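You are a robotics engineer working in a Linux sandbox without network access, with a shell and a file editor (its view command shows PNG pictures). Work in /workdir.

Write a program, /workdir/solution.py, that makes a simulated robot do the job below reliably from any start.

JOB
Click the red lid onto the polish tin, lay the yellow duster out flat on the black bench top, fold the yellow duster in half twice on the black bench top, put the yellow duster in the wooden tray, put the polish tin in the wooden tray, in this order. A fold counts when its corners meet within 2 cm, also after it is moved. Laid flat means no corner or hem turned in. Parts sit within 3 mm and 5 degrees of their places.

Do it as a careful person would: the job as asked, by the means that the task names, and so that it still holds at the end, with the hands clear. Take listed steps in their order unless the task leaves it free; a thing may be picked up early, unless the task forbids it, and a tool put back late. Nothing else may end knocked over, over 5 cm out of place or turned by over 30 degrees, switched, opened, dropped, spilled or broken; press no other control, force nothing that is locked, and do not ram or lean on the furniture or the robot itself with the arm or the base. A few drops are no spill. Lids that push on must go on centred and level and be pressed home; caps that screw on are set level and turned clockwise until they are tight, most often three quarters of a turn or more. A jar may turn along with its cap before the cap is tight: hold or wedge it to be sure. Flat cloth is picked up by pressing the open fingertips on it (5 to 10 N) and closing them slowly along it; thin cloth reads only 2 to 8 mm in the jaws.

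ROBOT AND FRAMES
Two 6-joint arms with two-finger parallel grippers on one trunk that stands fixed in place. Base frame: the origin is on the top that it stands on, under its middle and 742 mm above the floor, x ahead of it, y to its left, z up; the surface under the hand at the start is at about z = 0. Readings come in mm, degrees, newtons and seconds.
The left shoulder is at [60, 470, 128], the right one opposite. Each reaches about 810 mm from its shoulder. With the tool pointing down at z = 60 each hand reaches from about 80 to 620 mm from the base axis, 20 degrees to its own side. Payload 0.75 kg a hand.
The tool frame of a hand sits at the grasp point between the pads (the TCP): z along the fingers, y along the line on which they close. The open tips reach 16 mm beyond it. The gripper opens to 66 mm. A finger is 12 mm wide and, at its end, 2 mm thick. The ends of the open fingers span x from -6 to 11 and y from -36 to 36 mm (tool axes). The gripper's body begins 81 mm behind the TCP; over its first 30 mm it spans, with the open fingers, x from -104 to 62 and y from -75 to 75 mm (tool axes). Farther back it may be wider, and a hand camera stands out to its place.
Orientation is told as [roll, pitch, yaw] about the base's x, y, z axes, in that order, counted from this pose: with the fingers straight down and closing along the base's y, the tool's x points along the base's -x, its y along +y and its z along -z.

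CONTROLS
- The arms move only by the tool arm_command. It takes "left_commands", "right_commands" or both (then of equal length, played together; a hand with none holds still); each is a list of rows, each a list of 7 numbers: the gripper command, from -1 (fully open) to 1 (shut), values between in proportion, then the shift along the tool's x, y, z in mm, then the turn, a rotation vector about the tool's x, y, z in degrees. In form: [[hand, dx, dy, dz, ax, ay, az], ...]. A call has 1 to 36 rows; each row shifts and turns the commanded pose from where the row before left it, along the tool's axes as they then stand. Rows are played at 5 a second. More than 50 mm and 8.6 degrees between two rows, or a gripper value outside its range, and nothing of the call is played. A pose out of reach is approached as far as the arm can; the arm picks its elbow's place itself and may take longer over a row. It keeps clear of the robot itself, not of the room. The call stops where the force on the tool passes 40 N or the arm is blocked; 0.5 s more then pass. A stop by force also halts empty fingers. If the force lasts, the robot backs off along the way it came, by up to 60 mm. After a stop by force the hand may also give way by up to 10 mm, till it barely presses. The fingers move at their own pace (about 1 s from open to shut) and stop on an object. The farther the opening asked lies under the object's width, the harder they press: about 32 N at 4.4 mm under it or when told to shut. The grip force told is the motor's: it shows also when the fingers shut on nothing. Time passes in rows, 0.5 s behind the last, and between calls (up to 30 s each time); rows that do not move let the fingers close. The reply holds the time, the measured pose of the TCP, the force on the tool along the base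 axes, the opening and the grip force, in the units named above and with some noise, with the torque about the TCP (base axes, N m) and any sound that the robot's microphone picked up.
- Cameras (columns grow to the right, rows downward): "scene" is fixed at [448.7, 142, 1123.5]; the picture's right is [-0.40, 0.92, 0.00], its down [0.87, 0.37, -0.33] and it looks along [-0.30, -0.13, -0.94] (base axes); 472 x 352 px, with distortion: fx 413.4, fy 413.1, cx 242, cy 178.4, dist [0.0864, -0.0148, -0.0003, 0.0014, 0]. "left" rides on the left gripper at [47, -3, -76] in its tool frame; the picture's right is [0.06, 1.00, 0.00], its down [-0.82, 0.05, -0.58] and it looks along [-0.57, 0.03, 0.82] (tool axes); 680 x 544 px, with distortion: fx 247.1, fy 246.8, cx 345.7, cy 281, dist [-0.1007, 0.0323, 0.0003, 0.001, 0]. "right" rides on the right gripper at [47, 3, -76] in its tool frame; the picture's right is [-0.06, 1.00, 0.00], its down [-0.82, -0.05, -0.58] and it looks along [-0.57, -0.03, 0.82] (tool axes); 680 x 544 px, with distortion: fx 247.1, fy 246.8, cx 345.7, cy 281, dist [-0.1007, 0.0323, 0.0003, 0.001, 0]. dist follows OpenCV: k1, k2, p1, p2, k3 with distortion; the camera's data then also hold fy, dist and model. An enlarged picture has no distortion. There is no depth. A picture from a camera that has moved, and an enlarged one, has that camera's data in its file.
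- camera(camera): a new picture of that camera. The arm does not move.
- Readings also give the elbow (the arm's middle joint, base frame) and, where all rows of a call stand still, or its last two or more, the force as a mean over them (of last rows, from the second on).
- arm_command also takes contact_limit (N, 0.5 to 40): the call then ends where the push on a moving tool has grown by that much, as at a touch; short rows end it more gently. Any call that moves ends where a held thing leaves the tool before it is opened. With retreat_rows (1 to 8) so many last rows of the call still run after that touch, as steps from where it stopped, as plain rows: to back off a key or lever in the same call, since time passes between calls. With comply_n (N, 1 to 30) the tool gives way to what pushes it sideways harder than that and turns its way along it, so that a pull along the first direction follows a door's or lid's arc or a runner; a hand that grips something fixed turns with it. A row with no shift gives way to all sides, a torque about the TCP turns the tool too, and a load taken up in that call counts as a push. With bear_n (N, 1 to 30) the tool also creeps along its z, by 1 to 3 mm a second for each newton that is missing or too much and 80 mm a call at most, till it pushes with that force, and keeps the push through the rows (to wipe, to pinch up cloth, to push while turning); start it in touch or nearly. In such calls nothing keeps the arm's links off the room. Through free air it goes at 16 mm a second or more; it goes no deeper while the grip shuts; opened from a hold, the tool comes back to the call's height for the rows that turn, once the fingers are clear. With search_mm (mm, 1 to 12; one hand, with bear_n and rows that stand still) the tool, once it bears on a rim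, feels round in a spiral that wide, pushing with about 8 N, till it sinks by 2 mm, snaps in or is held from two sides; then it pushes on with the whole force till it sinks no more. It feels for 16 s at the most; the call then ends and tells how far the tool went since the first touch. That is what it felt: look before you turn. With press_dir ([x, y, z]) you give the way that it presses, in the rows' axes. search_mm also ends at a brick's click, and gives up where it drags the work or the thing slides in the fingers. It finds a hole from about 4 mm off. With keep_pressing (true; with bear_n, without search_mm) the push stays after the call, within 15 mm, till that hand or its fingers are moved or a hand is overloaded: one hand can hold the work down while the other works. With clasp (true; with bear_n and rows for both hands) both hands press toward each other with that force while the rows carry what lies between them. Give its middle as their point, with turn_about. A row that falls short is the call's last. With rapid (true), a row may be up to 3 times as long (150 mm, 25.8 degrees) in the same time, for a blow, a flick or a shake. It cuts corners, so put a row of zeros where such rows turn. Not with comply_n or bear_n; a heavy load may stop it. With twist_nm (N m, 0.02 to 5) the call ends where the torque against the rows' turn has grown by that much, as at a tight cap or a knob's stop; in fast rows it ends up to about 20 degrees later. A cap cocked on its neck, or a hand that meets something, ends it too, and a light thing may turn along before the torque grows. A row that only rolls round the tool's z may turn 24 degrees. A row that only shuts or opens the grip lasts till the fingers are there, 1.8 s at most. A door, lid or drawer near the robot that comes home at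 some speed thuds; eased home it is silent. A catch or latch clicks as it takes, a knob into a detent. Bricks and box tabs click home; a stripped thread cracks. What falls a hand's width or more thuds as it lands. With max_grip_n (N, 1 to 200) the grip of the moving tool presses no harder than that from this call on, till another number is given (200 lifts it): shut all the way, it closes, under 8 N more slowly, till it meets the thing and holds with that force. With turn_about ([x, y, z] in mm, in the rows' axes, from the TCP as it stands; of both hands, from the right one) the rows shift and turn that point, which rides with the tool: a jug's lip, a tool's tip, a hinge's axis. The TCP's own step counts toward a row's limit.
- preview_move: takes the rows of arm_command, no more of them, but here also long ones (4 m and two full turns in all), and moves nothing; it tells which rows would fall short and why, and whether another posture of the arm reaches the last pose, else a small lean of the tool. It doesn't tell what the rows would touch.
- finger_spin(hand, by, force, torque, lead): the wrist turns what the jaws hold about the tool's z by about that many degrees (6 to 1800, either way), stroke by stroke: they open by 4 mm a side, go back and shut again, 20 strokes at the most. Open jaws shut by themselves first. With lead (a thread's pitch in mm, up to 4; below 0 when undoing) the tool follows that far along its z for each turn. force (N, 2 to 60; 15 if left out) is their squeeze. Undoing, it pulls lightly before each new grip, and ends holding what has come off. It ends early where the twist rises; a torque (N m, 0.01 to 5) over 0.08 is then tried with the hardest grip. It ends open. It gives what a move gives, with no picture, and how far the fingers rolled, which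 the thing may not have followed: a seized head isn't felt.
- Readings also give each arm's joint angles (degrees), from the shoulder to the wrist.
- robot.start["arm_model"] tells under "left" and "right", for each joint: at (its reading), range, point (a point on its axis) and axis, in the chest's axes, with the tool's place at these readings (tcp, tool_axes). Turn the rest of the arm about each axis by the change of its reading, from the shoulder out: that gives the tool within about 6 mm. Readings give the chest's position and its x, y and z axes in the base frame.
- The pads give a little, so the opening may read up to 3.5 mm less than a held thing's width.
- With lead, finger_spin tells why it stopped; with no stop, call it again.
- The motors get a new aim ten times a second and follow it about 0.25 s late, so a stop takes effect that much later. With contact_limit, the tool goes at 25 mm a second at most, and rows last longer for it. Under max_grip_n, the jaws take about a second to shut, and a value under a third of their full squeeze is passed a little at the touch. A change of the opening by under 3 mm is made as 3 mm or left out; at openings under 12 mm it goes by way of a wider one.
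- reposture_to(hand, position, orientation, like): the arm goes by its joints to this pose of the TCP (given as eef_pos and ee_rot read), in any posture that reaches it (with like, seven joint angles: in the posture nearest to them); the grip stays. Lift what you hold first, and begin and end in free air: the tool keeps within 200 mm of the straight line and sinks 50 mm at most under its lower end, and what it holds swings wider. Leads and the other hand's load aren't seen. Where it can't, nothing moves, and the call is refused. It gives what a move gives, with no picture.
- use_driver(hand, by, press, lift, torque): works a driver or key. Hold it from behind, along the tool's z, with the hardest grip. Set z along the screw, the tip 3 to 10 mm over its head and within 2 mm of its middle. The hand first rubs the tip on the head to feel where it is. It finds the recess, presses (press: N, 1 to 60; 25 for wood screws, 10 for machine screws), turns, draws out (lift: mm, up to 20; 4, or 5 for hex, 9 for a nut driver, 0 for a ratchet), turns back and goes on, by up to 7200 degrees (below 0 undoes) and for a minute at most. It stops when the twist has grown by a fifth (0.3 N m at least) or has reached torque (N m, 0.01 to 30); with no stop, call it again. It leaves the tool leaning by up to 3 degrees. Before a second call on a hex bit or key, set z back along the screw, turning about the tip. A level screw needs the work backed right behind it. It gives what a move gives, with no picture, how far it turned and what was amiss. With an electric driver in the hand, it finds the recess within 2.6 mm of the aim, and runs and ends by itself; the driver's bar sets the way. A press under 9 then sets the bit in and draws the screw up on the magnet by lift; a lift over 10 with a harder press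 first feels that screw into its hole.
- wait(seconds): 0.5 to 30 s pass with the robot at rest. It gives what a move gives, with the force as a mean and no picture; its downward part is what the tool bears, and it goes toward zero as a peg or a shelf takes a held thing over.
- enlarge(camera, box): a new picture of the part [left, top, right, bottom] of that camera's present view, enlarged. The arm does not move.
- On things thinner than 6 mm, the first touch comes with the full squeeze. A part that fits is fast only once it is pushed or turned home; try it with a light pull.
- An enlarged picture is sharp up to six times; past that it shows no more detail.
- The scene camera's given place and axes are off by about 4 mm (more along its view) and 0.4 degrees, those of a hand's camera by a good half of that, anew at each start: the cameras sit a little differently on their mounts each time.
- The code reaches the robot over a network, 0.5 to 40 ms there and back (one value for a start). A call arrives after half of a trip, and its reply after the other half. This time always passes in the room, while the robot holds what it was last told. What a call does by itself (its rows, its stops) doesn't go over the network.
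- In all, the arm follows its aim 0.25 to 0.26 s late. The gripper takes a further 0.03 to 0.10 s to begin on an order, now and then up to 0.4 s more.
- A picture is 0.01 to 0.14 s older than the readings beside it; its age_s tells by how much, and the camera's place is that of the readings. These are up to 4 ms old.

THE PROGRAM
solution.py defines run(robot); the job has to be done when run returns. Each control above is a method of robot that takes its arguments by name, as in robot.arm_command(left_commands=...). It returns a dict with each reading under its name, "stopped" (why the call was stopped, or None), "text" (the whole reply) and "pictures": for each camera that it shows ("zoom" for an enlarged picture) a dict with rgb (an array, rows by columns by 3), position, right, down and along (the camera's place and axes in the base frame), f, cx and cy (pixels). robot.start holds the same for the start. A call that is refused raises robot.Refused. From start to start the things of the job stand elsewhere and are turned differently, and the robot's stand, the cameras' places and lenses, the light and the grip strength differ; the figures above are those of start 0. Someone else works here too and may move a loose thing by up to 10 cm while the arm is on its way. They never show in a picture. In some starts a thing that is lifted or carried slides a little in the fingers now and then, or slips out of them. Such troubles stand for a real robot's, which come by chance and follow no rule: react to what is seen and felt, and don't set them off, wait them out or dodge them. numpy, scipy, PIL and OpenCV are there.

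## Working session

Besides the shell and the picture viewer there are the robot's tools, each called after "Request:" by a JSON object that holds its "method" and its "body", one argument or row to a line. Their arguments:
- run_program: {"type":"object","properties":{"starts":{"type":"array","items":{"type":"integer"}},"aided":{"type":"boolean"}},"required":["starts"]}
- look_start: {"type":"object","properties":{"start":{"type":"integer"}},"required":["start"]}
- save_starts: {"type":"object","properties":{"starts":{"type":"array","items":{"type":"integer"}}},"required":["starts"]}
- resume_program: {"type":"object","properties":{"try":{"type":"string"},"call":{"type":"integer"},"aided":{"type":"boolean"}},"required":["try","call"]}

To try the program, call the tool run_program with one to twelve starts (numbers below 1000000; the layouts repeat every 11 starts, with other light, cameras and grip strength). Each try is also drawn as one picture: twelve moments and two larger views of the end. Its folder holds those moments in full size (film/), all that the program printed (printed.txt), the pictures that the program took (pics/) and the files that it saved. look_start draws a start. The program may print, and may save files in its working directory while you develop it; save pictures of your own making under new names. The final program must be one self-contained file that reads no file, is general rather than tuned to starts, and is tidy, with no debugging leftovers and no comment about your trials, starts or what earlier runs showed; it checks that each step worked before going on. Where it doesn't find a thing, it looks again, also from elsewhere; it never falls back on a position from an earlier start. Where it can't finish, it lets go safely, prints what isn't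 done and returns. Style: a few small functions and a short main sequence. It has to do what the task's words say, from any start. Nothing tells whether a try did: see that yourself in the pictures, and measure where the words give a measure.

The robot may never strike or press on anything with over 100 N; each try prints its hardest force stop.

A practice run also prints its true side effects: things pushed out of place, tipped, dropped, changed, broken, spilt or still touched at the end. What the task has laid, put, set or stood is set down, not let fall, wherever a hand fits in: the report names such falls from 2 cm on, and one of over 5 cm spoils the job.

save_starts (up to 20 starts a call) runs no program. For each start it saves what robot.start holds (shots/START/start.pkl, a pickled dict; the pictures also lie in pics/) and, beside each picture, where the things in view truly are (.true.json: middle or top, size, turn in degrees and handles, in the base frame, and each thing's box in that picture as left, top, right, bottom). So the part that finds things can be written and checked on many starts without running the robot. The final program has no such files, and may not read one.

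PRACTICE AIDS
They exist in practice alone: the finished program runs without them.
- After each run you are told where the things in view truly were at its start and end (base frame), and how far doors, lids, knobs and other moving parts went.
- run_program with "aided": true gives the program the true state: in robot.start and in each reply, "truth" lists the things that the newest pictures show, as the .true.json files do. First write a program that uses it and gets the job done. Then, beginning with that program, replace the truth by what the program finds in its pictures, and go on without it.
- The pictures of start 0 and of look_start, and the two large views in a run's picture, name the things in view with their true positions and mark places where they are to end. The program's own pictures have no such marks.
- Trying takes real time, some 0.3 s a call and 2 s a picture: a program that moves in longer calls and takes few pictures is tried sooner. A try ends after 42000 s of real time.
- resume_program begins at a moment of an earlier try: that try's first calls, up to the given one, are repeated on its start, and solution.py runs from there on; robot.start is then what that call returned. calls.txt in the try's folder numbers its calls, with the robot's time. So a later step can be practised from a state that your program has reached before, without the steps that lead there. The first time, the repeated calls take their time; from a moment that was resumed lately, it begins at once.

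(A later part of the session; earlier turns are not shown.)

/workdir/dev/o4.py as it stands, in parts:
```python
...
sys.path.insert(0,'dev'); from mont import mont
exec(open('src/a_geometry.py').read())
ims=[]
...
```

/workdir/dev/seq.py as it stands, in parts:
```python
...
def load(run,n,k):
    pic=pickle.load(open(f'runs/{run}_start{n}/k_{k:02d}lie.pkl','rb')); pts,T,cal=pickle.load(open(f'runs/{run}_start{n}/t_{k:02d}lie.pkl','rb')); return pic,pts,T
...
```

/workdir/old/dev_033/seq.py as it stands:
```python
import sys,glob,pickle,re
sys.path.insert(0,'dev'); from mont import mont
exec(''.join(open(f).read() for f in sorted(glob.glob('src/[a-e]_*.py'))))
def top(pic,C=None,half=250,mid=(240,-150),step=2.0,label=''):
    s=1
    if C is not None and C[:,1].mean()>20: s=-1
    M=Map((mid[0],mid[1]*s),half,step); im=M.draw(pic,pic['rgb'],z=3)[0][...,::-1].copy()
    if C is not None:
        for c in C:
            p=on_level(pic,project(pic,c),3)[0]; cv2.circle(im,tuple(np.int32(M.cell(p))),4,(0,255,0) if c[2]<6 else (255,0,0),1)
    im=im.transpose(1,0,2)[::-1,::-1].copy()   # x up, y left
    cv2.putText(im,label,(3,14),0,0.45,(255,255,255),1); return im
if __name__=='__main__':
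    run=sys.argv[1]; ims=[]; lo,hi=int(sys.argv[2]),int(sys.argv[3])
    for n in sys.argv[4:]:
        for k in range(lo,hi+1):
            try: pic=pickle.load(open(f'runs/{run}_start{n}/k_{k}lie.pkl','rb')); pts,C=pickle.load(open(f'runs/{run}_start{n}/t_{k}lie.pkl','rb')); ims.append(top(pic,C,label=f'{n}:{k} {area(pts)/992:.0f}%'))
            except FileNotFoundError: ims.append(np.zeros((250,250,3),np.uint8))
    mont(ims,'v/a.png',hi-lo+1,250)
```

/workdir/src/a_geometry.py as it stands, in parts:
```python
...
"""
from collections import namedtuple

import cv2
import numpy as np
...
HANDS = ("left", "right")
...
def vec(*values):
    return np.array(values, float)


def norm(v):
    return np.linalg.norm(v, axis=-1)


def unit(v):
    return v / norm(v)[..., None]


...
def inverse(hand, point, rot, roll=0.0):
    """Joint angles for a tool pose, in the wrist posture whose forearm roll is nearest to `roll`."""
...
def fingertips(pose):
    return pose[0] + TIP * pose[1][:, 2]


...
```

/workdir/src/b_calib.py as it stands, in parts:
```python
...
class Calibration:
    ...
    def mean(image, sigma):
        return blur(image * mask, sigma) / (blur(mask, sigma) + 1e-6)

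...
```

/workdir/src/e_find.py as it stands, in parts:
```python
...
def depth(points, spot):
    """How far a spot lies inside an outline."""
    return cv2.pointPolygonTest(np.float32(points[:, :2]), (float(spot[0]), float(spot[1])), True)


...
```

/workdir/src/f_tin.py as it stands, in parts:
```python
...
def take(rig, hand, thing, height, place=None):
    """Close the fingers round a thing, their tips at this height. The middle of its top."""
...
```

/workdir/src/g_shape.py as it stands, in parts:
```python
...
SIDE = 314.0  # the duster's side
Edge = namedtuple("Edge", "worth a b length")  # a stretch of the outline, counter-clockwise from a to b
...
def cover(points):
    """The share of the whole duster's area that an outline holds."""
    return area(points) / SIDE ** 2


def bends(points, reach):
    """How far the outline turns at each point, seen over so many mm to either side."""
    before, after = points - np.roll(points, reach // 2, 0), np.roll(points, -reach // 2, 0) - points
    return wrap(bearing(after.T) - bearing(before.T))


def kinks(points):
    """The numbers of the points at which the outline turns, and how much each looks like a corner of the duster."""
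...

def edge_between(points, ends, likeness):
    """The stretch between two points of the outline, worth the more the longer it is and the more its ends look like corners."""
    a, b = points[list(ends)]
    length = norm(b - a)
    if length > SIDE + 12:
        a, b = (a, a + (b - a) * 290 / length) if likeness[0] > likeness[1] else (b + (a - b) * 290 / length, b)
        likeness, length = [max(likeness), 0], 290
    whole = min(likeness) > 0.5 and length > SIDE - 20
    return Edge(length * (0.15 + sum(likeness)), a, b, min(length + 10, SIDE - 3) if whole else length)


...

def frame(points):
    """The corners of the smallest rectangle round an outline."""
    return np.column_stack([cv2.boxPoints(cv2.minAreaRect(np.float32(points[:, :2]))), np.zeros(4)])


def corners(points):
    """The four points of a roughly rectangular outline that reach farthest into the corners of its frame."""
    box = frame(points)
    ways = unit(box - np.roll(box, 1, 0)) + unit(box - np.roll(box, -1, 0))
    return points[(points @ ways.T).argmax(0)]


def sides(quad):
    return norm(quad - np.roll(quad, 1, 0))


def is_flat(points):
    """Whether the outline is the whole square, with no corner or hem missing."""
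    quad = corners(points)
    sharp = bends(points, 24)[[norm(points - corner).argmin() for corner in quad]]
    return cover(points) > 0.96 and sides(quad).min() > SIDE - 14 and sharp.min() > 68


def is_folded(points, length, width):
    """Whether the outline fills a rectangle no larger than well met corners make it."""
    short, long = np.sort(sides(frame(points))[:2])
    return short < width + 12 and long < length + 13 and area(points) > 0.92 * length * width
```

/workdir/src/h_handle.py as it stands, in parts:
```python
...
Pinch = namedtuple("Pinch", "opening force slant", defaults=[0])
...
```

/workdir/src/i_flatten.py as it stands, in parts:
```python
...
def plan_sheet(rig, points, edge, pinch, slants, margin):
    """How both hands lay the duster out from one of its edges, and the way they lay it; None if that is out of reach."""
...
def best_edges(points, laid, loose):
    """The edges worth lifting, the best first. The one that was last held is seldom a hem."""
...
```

```bash
cd /workdir; awk '$2>432 && $2<463' runs/035_start2/calls.txt | tr '\n' ';'; echo; awk '$2>490 && $2<530' runs/035_start2/calls.txt | tr '\n' ';'; cat > dev/o11.py <<'E'
import sys; exec(''.join(open(f).read() for f in sorted(glob.glob('src/[a-l]_*.py'))) if (glob:=__import__('glob')) else '')
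import pickle
np.set_printoptions(precision=0,suppress=True,linewidth=200)
pts,T,cal=pickle.load(open('runs/035_start2/t_14lie.pkl','rb'))
rig=type('R',(),{'near':'right','far':'left'})
for e in best_edges(pts,-X,False):
    f=plan_sheet(rig,pts,e,Pinch(42,12),(45,90,-45,0),4)
    print(e.a,e.b,f and f[1])
    if f:
        for h in HANDS:
            for p in [f[0][h][0]]+f[0][h][1]+f[0][h][2]: print(h,fingertips(p),inverse(h,*p[:2]))
        break
E
python3 dev/o11.py
```

```text
279 436.0 s arm_command;280 437.8 s arm_command;281 438.5 s arm_command;282 439.2 s arm_command;283 440.1 s arm_command;284 441.1 s arm_command;285 442.8 s arm_command;286 443.7 s arm_command;287 449.2 s arm_command;288 450.9 s arm_command;289 454.0 s arm_command;290 454.1 s camera;291 454.8 s arm_command;292 455.6 s arm_command;293 457.1 s arm_command;294 461.3 s arm_command;295 461.3 s camera;296 461.3 s enlarge;297 461.4 s camera;
317 493.6 s arm_command;318 495.6 s arm_command;319 496.3 s arm_command;320 497.1 s arm_command;321 497.8 s arm_command;322 498.5 s arm_command;323 500.2 s arm_command;324 501.2 s arm_command;325 506.7 s arm_command;326 508.4 s arm_command;327 509.4 s arm_command;328 510.9 s arm_command;329 512.0 s arm_command;330 516.9 s arm_command;331 517.0 s camera;332 521.7 s arm_command;333 522.7 s arm_command;334 523.9 s arm_command;335 527.4 s arm_command;336 527.5 s camera;337 527.5 s enlarge;338 527.5 s camera;339 529.8 s arm_command;[ 100. -309.    0.] [ 404. -294.    0.] None
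[344.  -4.   0.] [ 80. -11.   0.] [-1. -0. -0.]
left [334. -28.   0.] [-61.  52.  48.   0.  80. -63.]
left [336. -46.  86.] [-62.  45.  44.  -0.  83. -63.]
left [365. -22. 171.] [-58.  41.  36.  -0.  91. -68.]
left [408.   2. 270.] [-53.  29.  41.  -0.  82. -81.]
left [451.   2. 306.] [ -50.   27.   43.    0.   70. -100.]
left [480. -10. 307.] [ -49.   32.   36.   -0.   68. -121.]
left [499. -33. 308.] [ -49.   33.   39.    0.   56. -139.]
left [445. -32. 274.] [ -52.   31.   42.   -0.   67. -142.]
left [289. -24. 155.] [ -64.   39.   43.   -2.   95. -155.]
left [129. -22.  21.] [ -74.   40.   69.  -18.   81. -160.]
left [107. -21.  19.] [ -74.   43.   66.  -25.   85. -159.]
right [101. -33.   1.] [  86.   24.   99.   -3.   54. -139.]
right [112. -45.  85.] [  85.   17.   93.   -4.   71. -140.]
right [144. -56. 174.] [  80.   11.   83.   -4.   85. -155.]
right [217. -91. 278.] [  86.   -9.  100.  -39.   68. -160.]
right [ 300. -160.  304.] [ 52.   7.  64.  -0. 106. 137.]
right [ 404. -213.  304.] [ 36.  16.  50.   3. 111.  99.]
right [ 493. -245.  306.] [ 27.  24.  38.   0. 106.  72.]
right [ 438. -245.  272.] [ 29.  17.  55.   4. 106.  75.]
right [ 287. -245.  159.] [ 43.  -9. 110.   3.  76.  87.]
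right [ 131. -245.   19.] [ 71. -12. 144.   2.  45. 115.]
right [ 111. -245.   14.] [ 76. -12. 145.   1.  43. 120.]
```

```bash
cd /workdir; python3 dev/seq.py 035 3 12 1 3 4 8 16 7; cp v/a.png v/b.png; python3 dev/seq.py 035 13 22 1 0 16 2 8
```

```text
(no output)
```

View /workdir/v/b.png

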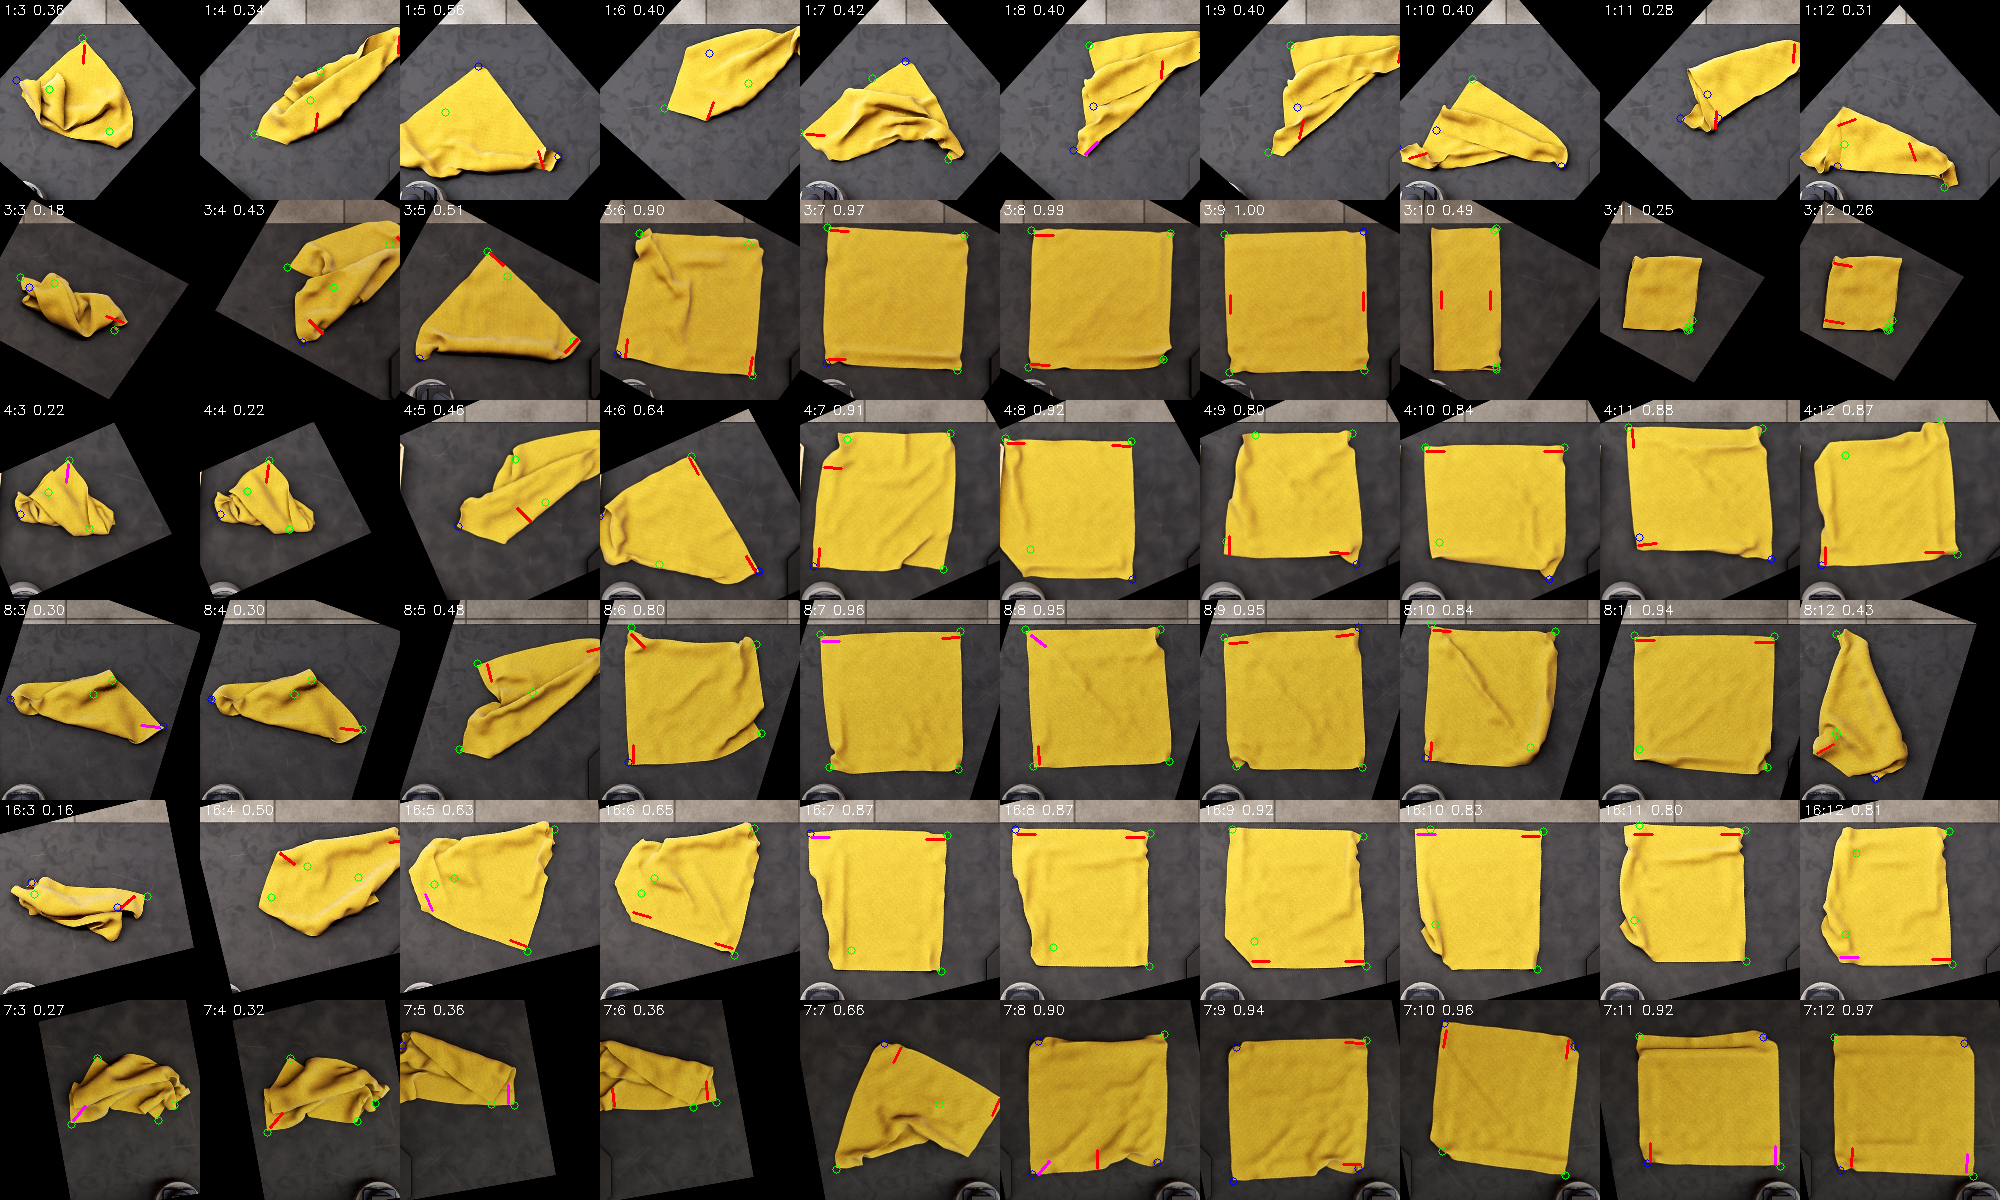

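View /workdir/v/a.png

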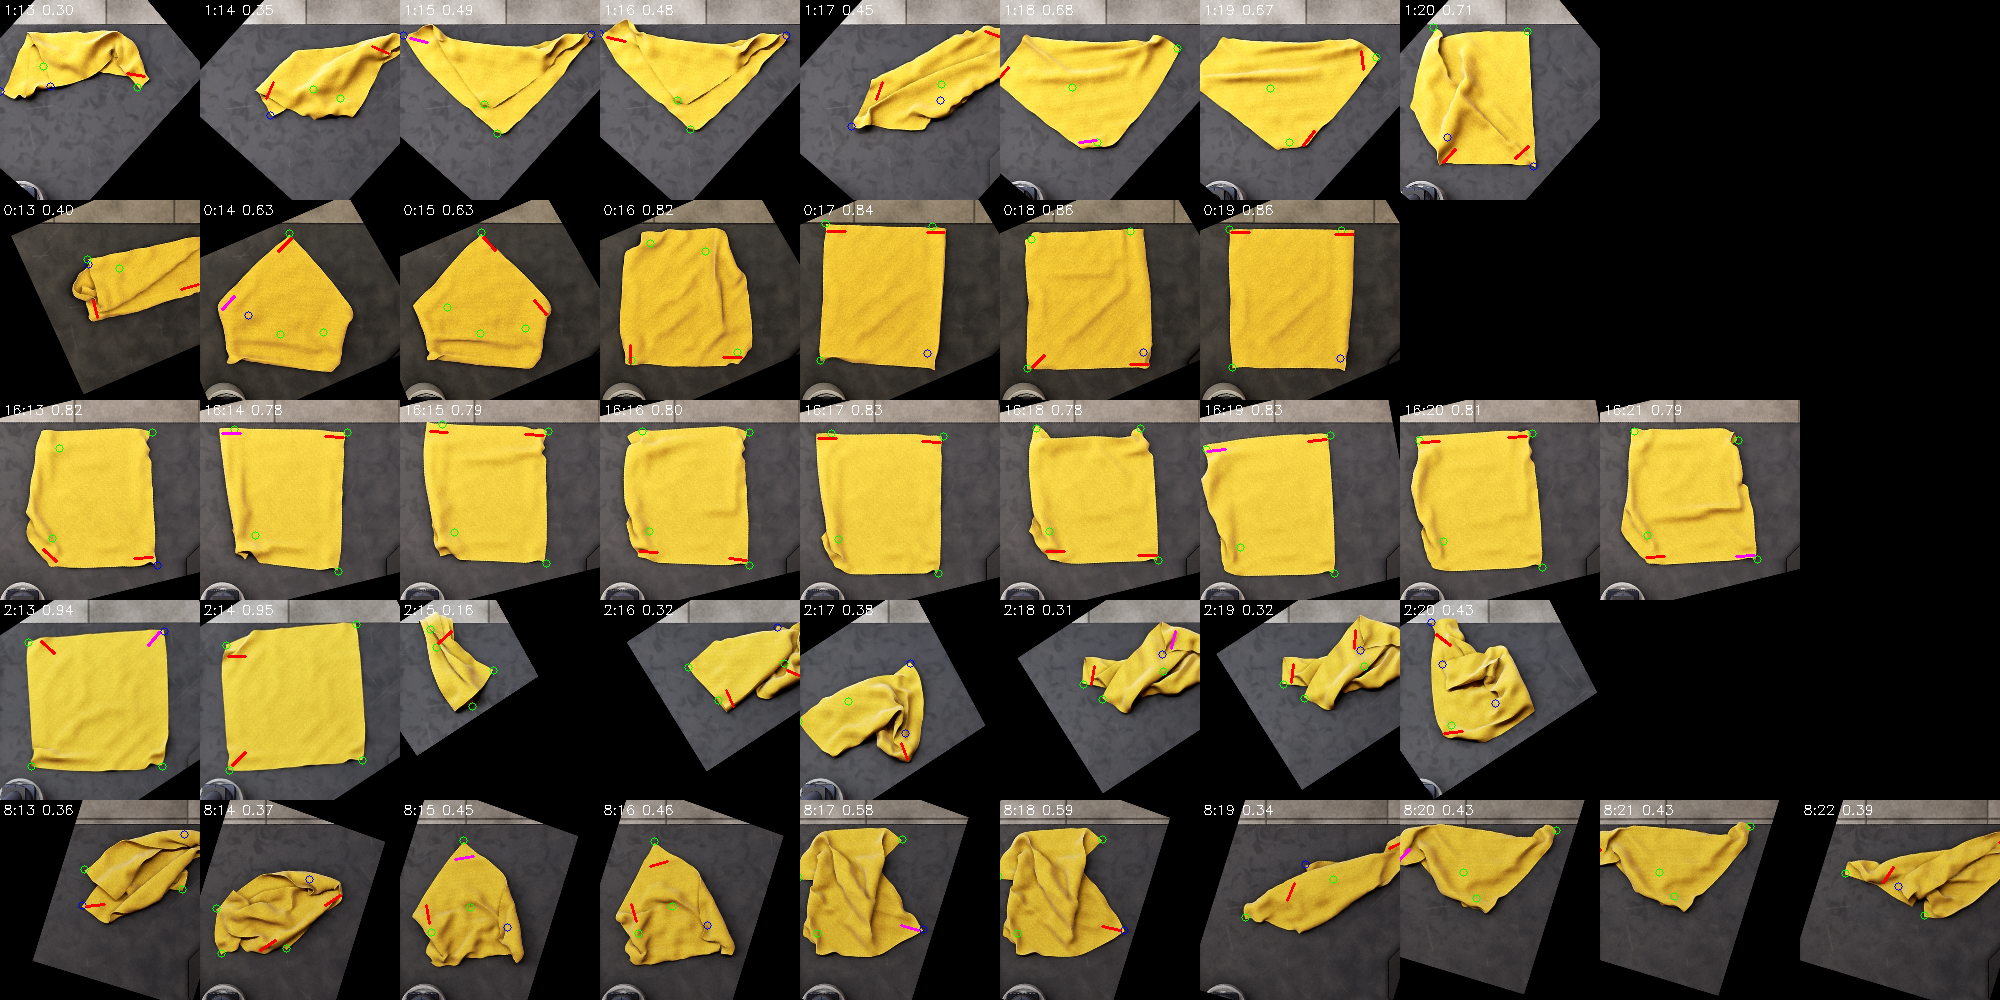

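```bash
cd /workdir; cat > dev/o12.py <<'E'
import sys; sys.path.insert(0,'dev'); from seq import *
np.set_printoptions(precision=0,suppress=True,linewidth=200)
def squared(points):
    quad=corners(points); lines=[]
    for a,b in zip(quad,np.roll(quad,-1,0)):
        along=(points-a)@(b-a)/norm(b-a)**2; near=np.abs((points-a)@np.cross(unit(b-a),Z))<40
        vx,vy,x,y=cv2.fitLine(np.float32(points[near&(np.abs(along-0.5)<0.36),:2]),cv2.DIST_HUBER,0,0.01,0.01)[:,0]
        lines.append(np.cross((x,y,1),(x+vx,y+vy,1)))
    m=np.cross(lines,np.roll(lines,1,0)); return m/m[:,2:]-Z
run=sys.argv[1]
for d in sorted(glob.glob(f'runs/{run}_start*')):
    n=d.split('start')[1]
    for f in sorted(glob.glob(d+'/t_*lie.pkl')):
        k=int(f.split('t_')[-1][:2]); pic,pts,T=load(run,n,k)
        if cover(pts)<0.945 or T is None: continue
        C=np.array(T['own_corners']); q=squared(pts); o=np.argsort(np.arctan2(*(q-q.mean(0))[:,1::-1].T)); q=q[o]  # BR FR FL BL
        print(f'{n}:{k} cov {cover(pts):.3f} open {T["lies_open"]} fit',sides(q),'gap',np.array([-depth(pts,c) for c in q]),'true off',np.array([norm((C-c)[:,:2]).min() for c in q]),'z',np.array([C[norm((C-c)[:,:2]).argmin(),2] for c in q]))
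E
python3 dev/o12.py 035
```

```text
10:6 cov 0.962 open 0.97 fit [302. 308. 317. 311.] gap [10.  6.  4.  2.] true off [15.  8.  7.  3.] z [1. 1. 4. 1.]
10:7 cov 0.963 open 0.96 fit [311. 308. 316. 305.] gap [ 9. 15.  4.  1.] true off [10. 12.  7.  4.] z [1. 1. 5. 1.]
10:9 cov 0.952 open 0.95 fit [318. 303. 304. 315.] gap [15. 33.  6.  8.] true off [10. 54.  9.  5.] z [1. 1. 1. 1.]
10:10 cov 0.969 open 0.97 fit [308. 311. 313. 315.] gap [14.  9.  9. 10.] true off [16.  9. 12.  9.] z [1. 1. 1. 1.]
10:11 cov 0.957 open 0.97 fit [314. 305. 310. 311.] gap [10. 19.  9.  6.] true off [ 9. 18. 11.  6.] z [8. 1. 1. 3.]
10:12 cov 0.969 open 0.97 fit [308. 311. 316. 314.] gap [31.  6. 12.  5.] true off [25. 10. 15.  1.] z [1. 7. 1. 1.]
10:13 cov 0.954 open 0.95 fit [317. 310. 300. 311.] gap [14.  8. 10.  7.] true off [ 9.  7. 12.  2.] z [2. 6. 1. 1.]
10:16 cov 0.961 open 0.97 fit [308. 313. 316. 310.] gap [32.  8. 12.  5.] true off [26.  8. 16.  0.] z [ 1.  1. 11.  1.]
10:17 cov 0.966 open 0.98 fit [309. 313. 316. 312.] gap [15.  8. 19.  8.] true off [ 8.  7. 21.  7.] z [2. 1. 3. 1.]
10:18 cov 0.959 open 0.96 fit [314. 311. 308. 316.] gap [12. 14. 25.  8.] true off [ 4. 14. 29.  4.] z [3. 2. 3. 4.]
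2:11 cov 0.966 open 0.97 fit [310. 312. 315. 307.] gap [12. 13.  7.  9.] true off [ 9. 11.  4. 11.] z [8. 1. 3. 1.]
2:12 cov 0.964 open 0.98 fit [310. 310. 315. 311.] gap [12. 13.  8. 12.] true off [ 8.  9.  3. 10.] z [8. 1. 1. 1.]
2:14 cov 0.951 open 0.96 fit [312. 313. 310. 309.] gap [12.  8. 28.  6.] true off [13.  7. 24.  6.] z [2. 5. 1. 1.]
3:7 cov 0.972 open 0.97 fit [313. 306. 317. 309.] gap [ 2. 10.  4. 12.] true off [ 7. 10.  2.  8.] z [4. 1. 1. 9.]
3:8 cov 0.986 open 0.98 fit [314. 310. 315. 316.] gap [21.  2. 10.  5.] true off [27.  6.  4.  5.] z [1. 4. 1. 1.]
3:9 cov 1.000 open 0.99 fit [314. 315. 320. 312.] gap [5. 5. 6. 6.] true off [ 7. 12.  1.  3.] z [ 1. 10.  5.  1.]
3:20 cov 0.972 open 0.97 fit [316. 302. 312. 317.] gap [ 5. 22.  9. 14.] true off [ 7. 60.  5. 11.] z [ 1.  1.  1. 14.]
4:13 cov 0.965 open 0.97 fit [294. 317. 320. 313.] gap [ 8. 10.  8.  8.] true off [7. 7. 7. 7.] z [1. 9. 1. 1.]
4:14 cov 0.946 open 0.94 fit [315. 309. 301. 311.] gap [18. 10. 10.  8.] true off [30. 11.  9.  8.] z [1. 9. 1. 1.]
4:15 cov 0.969 open 0.97 fit [303. 312. 318. 312.] gap [12.  5.  5.  9.] true off [11.  7.  5.  7.] z [ 1. 12.  1.  1.]
4:18 cov 0.953 open 0.94 fit [295. 316. 321. 305.] gap [ 8.  5. 10. 11.] true off [ 7.  4.  7. 25.] z [1. 7. 1. 1.]
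5:6 cov 0.954 open 0.95 fit [309. 304. 306. 310.] gap [13. -3.  0.  5.] true off [22. 10.  3.  8.] z [1. 1. 5. 9.]
5:7 cov 0.960 open 0.96 fit [301. 310. 317. 304.] gap [4. 7. 4. 2.] true off [ 4.  4.  3. 12.] z [1. 1. 6. 6.]
5:8 cov 0.961 open 0.95 fit [319. 310. 300. 304.] gap [ 6. -3. -0.  4.] true off [ 3. 10.  9.  5.] z [1. 1. 6. 7.]
6:11 cov 0.959 open 0.96 fit [314. 311. 309. 310.] gap [ 7. 15.  4. 38.] true off [ 6. 12.  1. 64.] z [1. 1. 1. 1.]
6:12 cov 0.955 open 0.95 fit [316. 314. 308. 305.] gap [ 9. 13.  6. 38.] true off [ 8.  9.  4. 67.] z [1. 1. 1. 1.]
6:16 cov 0.963 open 0.97 fit [303. 314. 317. 314.] gap [ 8. 10.  8. 21.] true off [ 6.  8.  5. 19.] z [1. 1. 1. 5.]
6:17 cov 0.961 open 0.96 fit [312. 318. 308. 306.] gap [ 9. 22.  6. 10.] true off [ 5. 20. 10.  9.] z [4. 1. 2. 4.]
6:18 cov 0.974 open 0.98 fit [311. 316. 314. 311.] gap [ 8. 16.  7. 13.] true off [ 6. 14.  7. 11.] z [1. 2. 1. 4.]
6:19 cov 0.967 open 0.97 fit [307. 314. 315. 305.] gap [12.  7. 10.  2.] true off [11.  3.  8.  4.] z [4. 1. 2. 1.]
6:20 cov 0.967 open 0.96 fit [317. 311. 310. 306.] gap [11. 11. 12.  4.] true off [11.  8. 11.  4.] z [5. 1. 1. 1.]
7:10 cov 0.962 open 0.96 fit [310. 312. 316. 305.] gap [ 4. 20.  5. 30.] true off [ 1. 29.  7. 32.] z [ 4. 21.  6.  1.]
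7:12 cov 0.974 open 0.96 fit [313. 315. 317. 302.] gap [ 4. 20.  2. 11.] true off [ 2. 32.  4. 12.] z [ 5. 16.  5.  8.]
7:13 cov 0.972 open 0.97 fit [312. 314. 316. 304.] gap [ 4. 21.  3. 14.] true off [ 3. 32.  5. 18.] z [ 5. 16.  5. 10.]
7:14 cov 0.974 open 0.97 fit [313. 316. 307. 310.] gap [ 5. 17.  2. 13.] true off [ 1. 31.  4. 15.] z [ 3. 11.  5. 10.]
7:16 cov 0.951 open 0.96 fit [316. 287. 316. 306.] gap [9. 7. 4. 9.] true off [ 6. 29.  5.  9.] z [ 4. 14.  3.  9.]
7:17 cov 0.975 open 0.96 fit [317. 317. 317. 299.] gap [ 9. 20.  2. 13.] true off [ 7. 26.  2. 12.] z [ 5. 15.  2.  9.]
7:18 cov 0.976 open 0.97 fit [312. 313. 317. 308.] gap [ 9. 19.  3. 13.] true off [ 4. 25.  4. 11.] z [ 3. 15.  2.  8.]
7:19 cov 0.975 open 0.98 fit [311. 315. 319. 307.] gap [14. 20.  3. 18.] true off [ 9. 27.  4. 17.] z [ 5. 16.  2.  7.]
7:20 cov 0.960 open 0.96 fit [311. 318. 320. 297.] gap [15. 20.  4. 22.] true off [12. 26.  4. 20.] z [ 6. 16.  2. 10.]
7:21 cov 0.960 open 0.96 fit [311. 318. 320. 297.] gap [17. 20.  4. 23.] true off [12. 26.  4. 21.] z [ 6. 16.  2. 10.]
8:7 cov 0.964 open 0.97 fit [295. 311. 321. 313.] gap [ 9.  6.  9. 10.] true off [12.  2.  6. 16.] z [1. 2. 1. 1.]
8:8 cov 0.953 open 0.96 fit [316. 303. 303. 310.] gap [11.  6.  2.  5.] true off [11.  4.  5.  5.] z [1. 1. 1. 3.]
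8:9 cov 0.949 open 0.96 fit [311. 315. 304. 304.] gap [10.  3. 10. 19.] true off [11.  7.  5. 19.] z [ 1. 11.  1.  1.]
9:14 cov 0.957 open 0.96 fit [308. 310. 310. 313.] gap [ 1.  3.  4. 22.] true off [ 1.  3.  1. 17.] z [10.  1.  9.  1.]
```

```bash
cd /workdir; cp -r src old/src_035; python3 - <<'E'
import re
p='src/g_shape.py'; s=open(p).read()
a=s.index('def edge_between'); b=s.index('def frame(')
s=s[:a]+'''def edge_along(stretch, likeness):
    """A stretch of the outline, worth the more the longer and straighter it is and the more its ends look like corners."""
    a, b = stretch[0], stretch[-1]
    length = norm(b - a)
    wave = np.abs((stretch - a) @ np.cross(unit(b - a), Z)).max()
    if length > SIDE + 14:
        a, b = (a, a + (b - a) * 280 / length) if likeness[0] > likeness[1] else (b + (a - b) * 280 / length, b)
        likeness, length = [max(likeness) * SIDE / length, 0], 280
    whole = min(likeness) > 0.4 and length > SIDE - 30
    worth = (length / SIDE) ** 1.5 * (0.2 + sum(likeness)) * (0.2 + np.exp(-(wave / 22) ** 2))
    return Edge(worth, a, b, min(length + 10, SIDE - 3) if whole else length)


def edges(points):
    """The stretches between kinks of the outline that two hands can take."""
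    found, likeness = kinks(points)
    stretches = {(i, j): np.roll(points, -found[i], 0)[:(found[j] - found[i]) % len(points) + 1] for i, j in permutations(range(len(found)), 2)}
    return [edge_along(stretch, likeness[list(ends)]) for ends, stretch in stretches.items()
            if norm(stretch[-1] - stretch[0]) > max(140, 1.4 * len(stretch))]


'''+s[b:]
a=s.index('def is_flat'); b=s.index('def is_folded')
s=s[:a]+'''def squared(points):
    """The points at which the straightened sides of a roughly rectangular outline meet."""
    quad, lines = corners(points), []
    for a, b in zip(quad, np.roll(quad, 1, 0)):
        along, aside = (points - a) @ (b - a) / norm(b - a) ** 2, (points - a) @ np.cross(unit(b - a), Z)
        dx, dy, x, y = cv2.fitLine(np.float32(points[(abs(along - 0.5) < 0.36) & (abs(aside) < 50), :2]), cv2.DIST_HUBER, 0, 0.01, 0.01)[:, 0]
        lines.append(np.cross(vec(x, y, 1), vec(x + dx, y + dy, 1)))
    meetings = np.cross(lines, np.roll(lines, 1, 0))
    return meetings / meetings[:, 2:] - Z


def is_flat(points):
    """Whether the outline is the whole square, with no corner or hem missing."""
    if cover(points) < 0.955:
        return False
    quad = squared(points)
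    return sides(quad).min() > SIDE - 14 and min(depth(points, corner) for corner in quad) > -14


'''+s[b:]
open(p,'w').write(s)
p='src/a_geometry.py'; s=open(p).read()
s=s.replace('from collections import namedtuple\n','from collections import namedtuple\nfrom itertools import permutations\n')
open(p,'w').write(s)
E
cat > dev/o13.py <<'E'
import sys; sys.path.insert(0,'dev'); from seq import *
np.set_printoptions(precision=2,suppress=True,linewidth=200)
rows=[]
for d in sorted(glob.glob('runs/035_start*')):
    n=d.split('start')[1]
    for f in sorted(glob.glob(d+'/t_*lie.pkl')):
        k=int(f.split('t_')[-1][:2]); pts,T,cal=pickle.load(open(f,'rb'))
        if T is None or k<3 or not 0.28<cover(pts)<0.93: continue
        C=np.array(T['own_corners'])*[1,1,0]; found,like=kinks(pts)
        for i,l in zip(found,like):
            if bends(pts,16)[i]>0: rows.append((norm(C-pts[i]).min()<20,l,*[bends(pts,r)[i] for r in (8,16,40,80,120)]))
R=np.array(rows); print(len(R),R[:,0].mean())
for lo,hi in ((0,0.01),(0.01,0.2),(0.2,0.4),(0.4,0.6),(0.6,0.8),(0.8,1.01)):
    m=(R[:,1]>=lo)&(R[:,1]<hi); print(lo,m.sum(),R[m,0].mean().round(2))
B=[0,40,55,70,80,90,100,115,180]
for a,b in ((3,4),(4,6)):
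  print('rows bend',a,'cols',b,B)
  for i in range(8):
    print(B[i],' '.join(f'{int(R[m,0].sum()):3d}/{m.sum():<3d}' for j in range(8) for m in [(R[:,a]>=B[i])&(R[:,a]<B[i+1])&(R[:,b]>=B[j])&(R[:,b]<B[j+1])]))
E
python3 dev/o13.py
```

```text
1137 0.3447669305189094
0 680 0.13
0.01 79 0.41
0.2 90 0.56
0.4 103 0.67
0.6 32 0.84
0.8 153 0.84
rows bend 3 cols 4 [0, 40, 55, 70, 80, 90, 100, 115, 180]
0   4/215   3/56    1/10    0/0     0/0     0/0     0/0     0/0  
40   4/85    4/79   14/50   11/13    3/4     0/1     0/1     0/0  
55   2/20    1/19   15/42   22/34   12/18    2/10    1/4     0/0  
70   2/6     7/15    9/25   29/40   95/109  13/16    3/5     1/2  
80   0/5     1/2     0/2    10/13   45/56   22/29   12/17    3/3  
90   0/2     0/4     1/5     2/3    10/15    4/7     2/2     3/6  
100   0/3     2/7     0/2     0/1     2/6     0/2     3/5     5/5  
115   0/2     0/0     0/3     0/1     0/0     0/3     3/9     3/20 
rows bend 4 cols 6 [0, 40, 55, 70, 80, 90, 100, 115, 180]
0   4/108   2/63    3/79    1/30    0/16    0/10    1/9     0/5  
40   0/11    0/25    7/56    8/24    2/26    0/17    1/13    0/7  
55   2/4     0/8     6/27    9/43   13/25    2/9     4/13    4/9  
70   0/4     4/6     3/9     6/15   38/41   10/12    5/9     8/9  
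80   0/1     1/1     4/9     6/11   90/108  24/28   26/27   16/21 
90   0/1     1/2     0/1     2/6    13/16    9/15    7/10    9/17 
100   0/4     0/1     0/1     2/2     1/1     4/6     6/9    11/18 
115   0/6     0/1     0/2     0/1     2/4     1/2     5/6     7/10 
```

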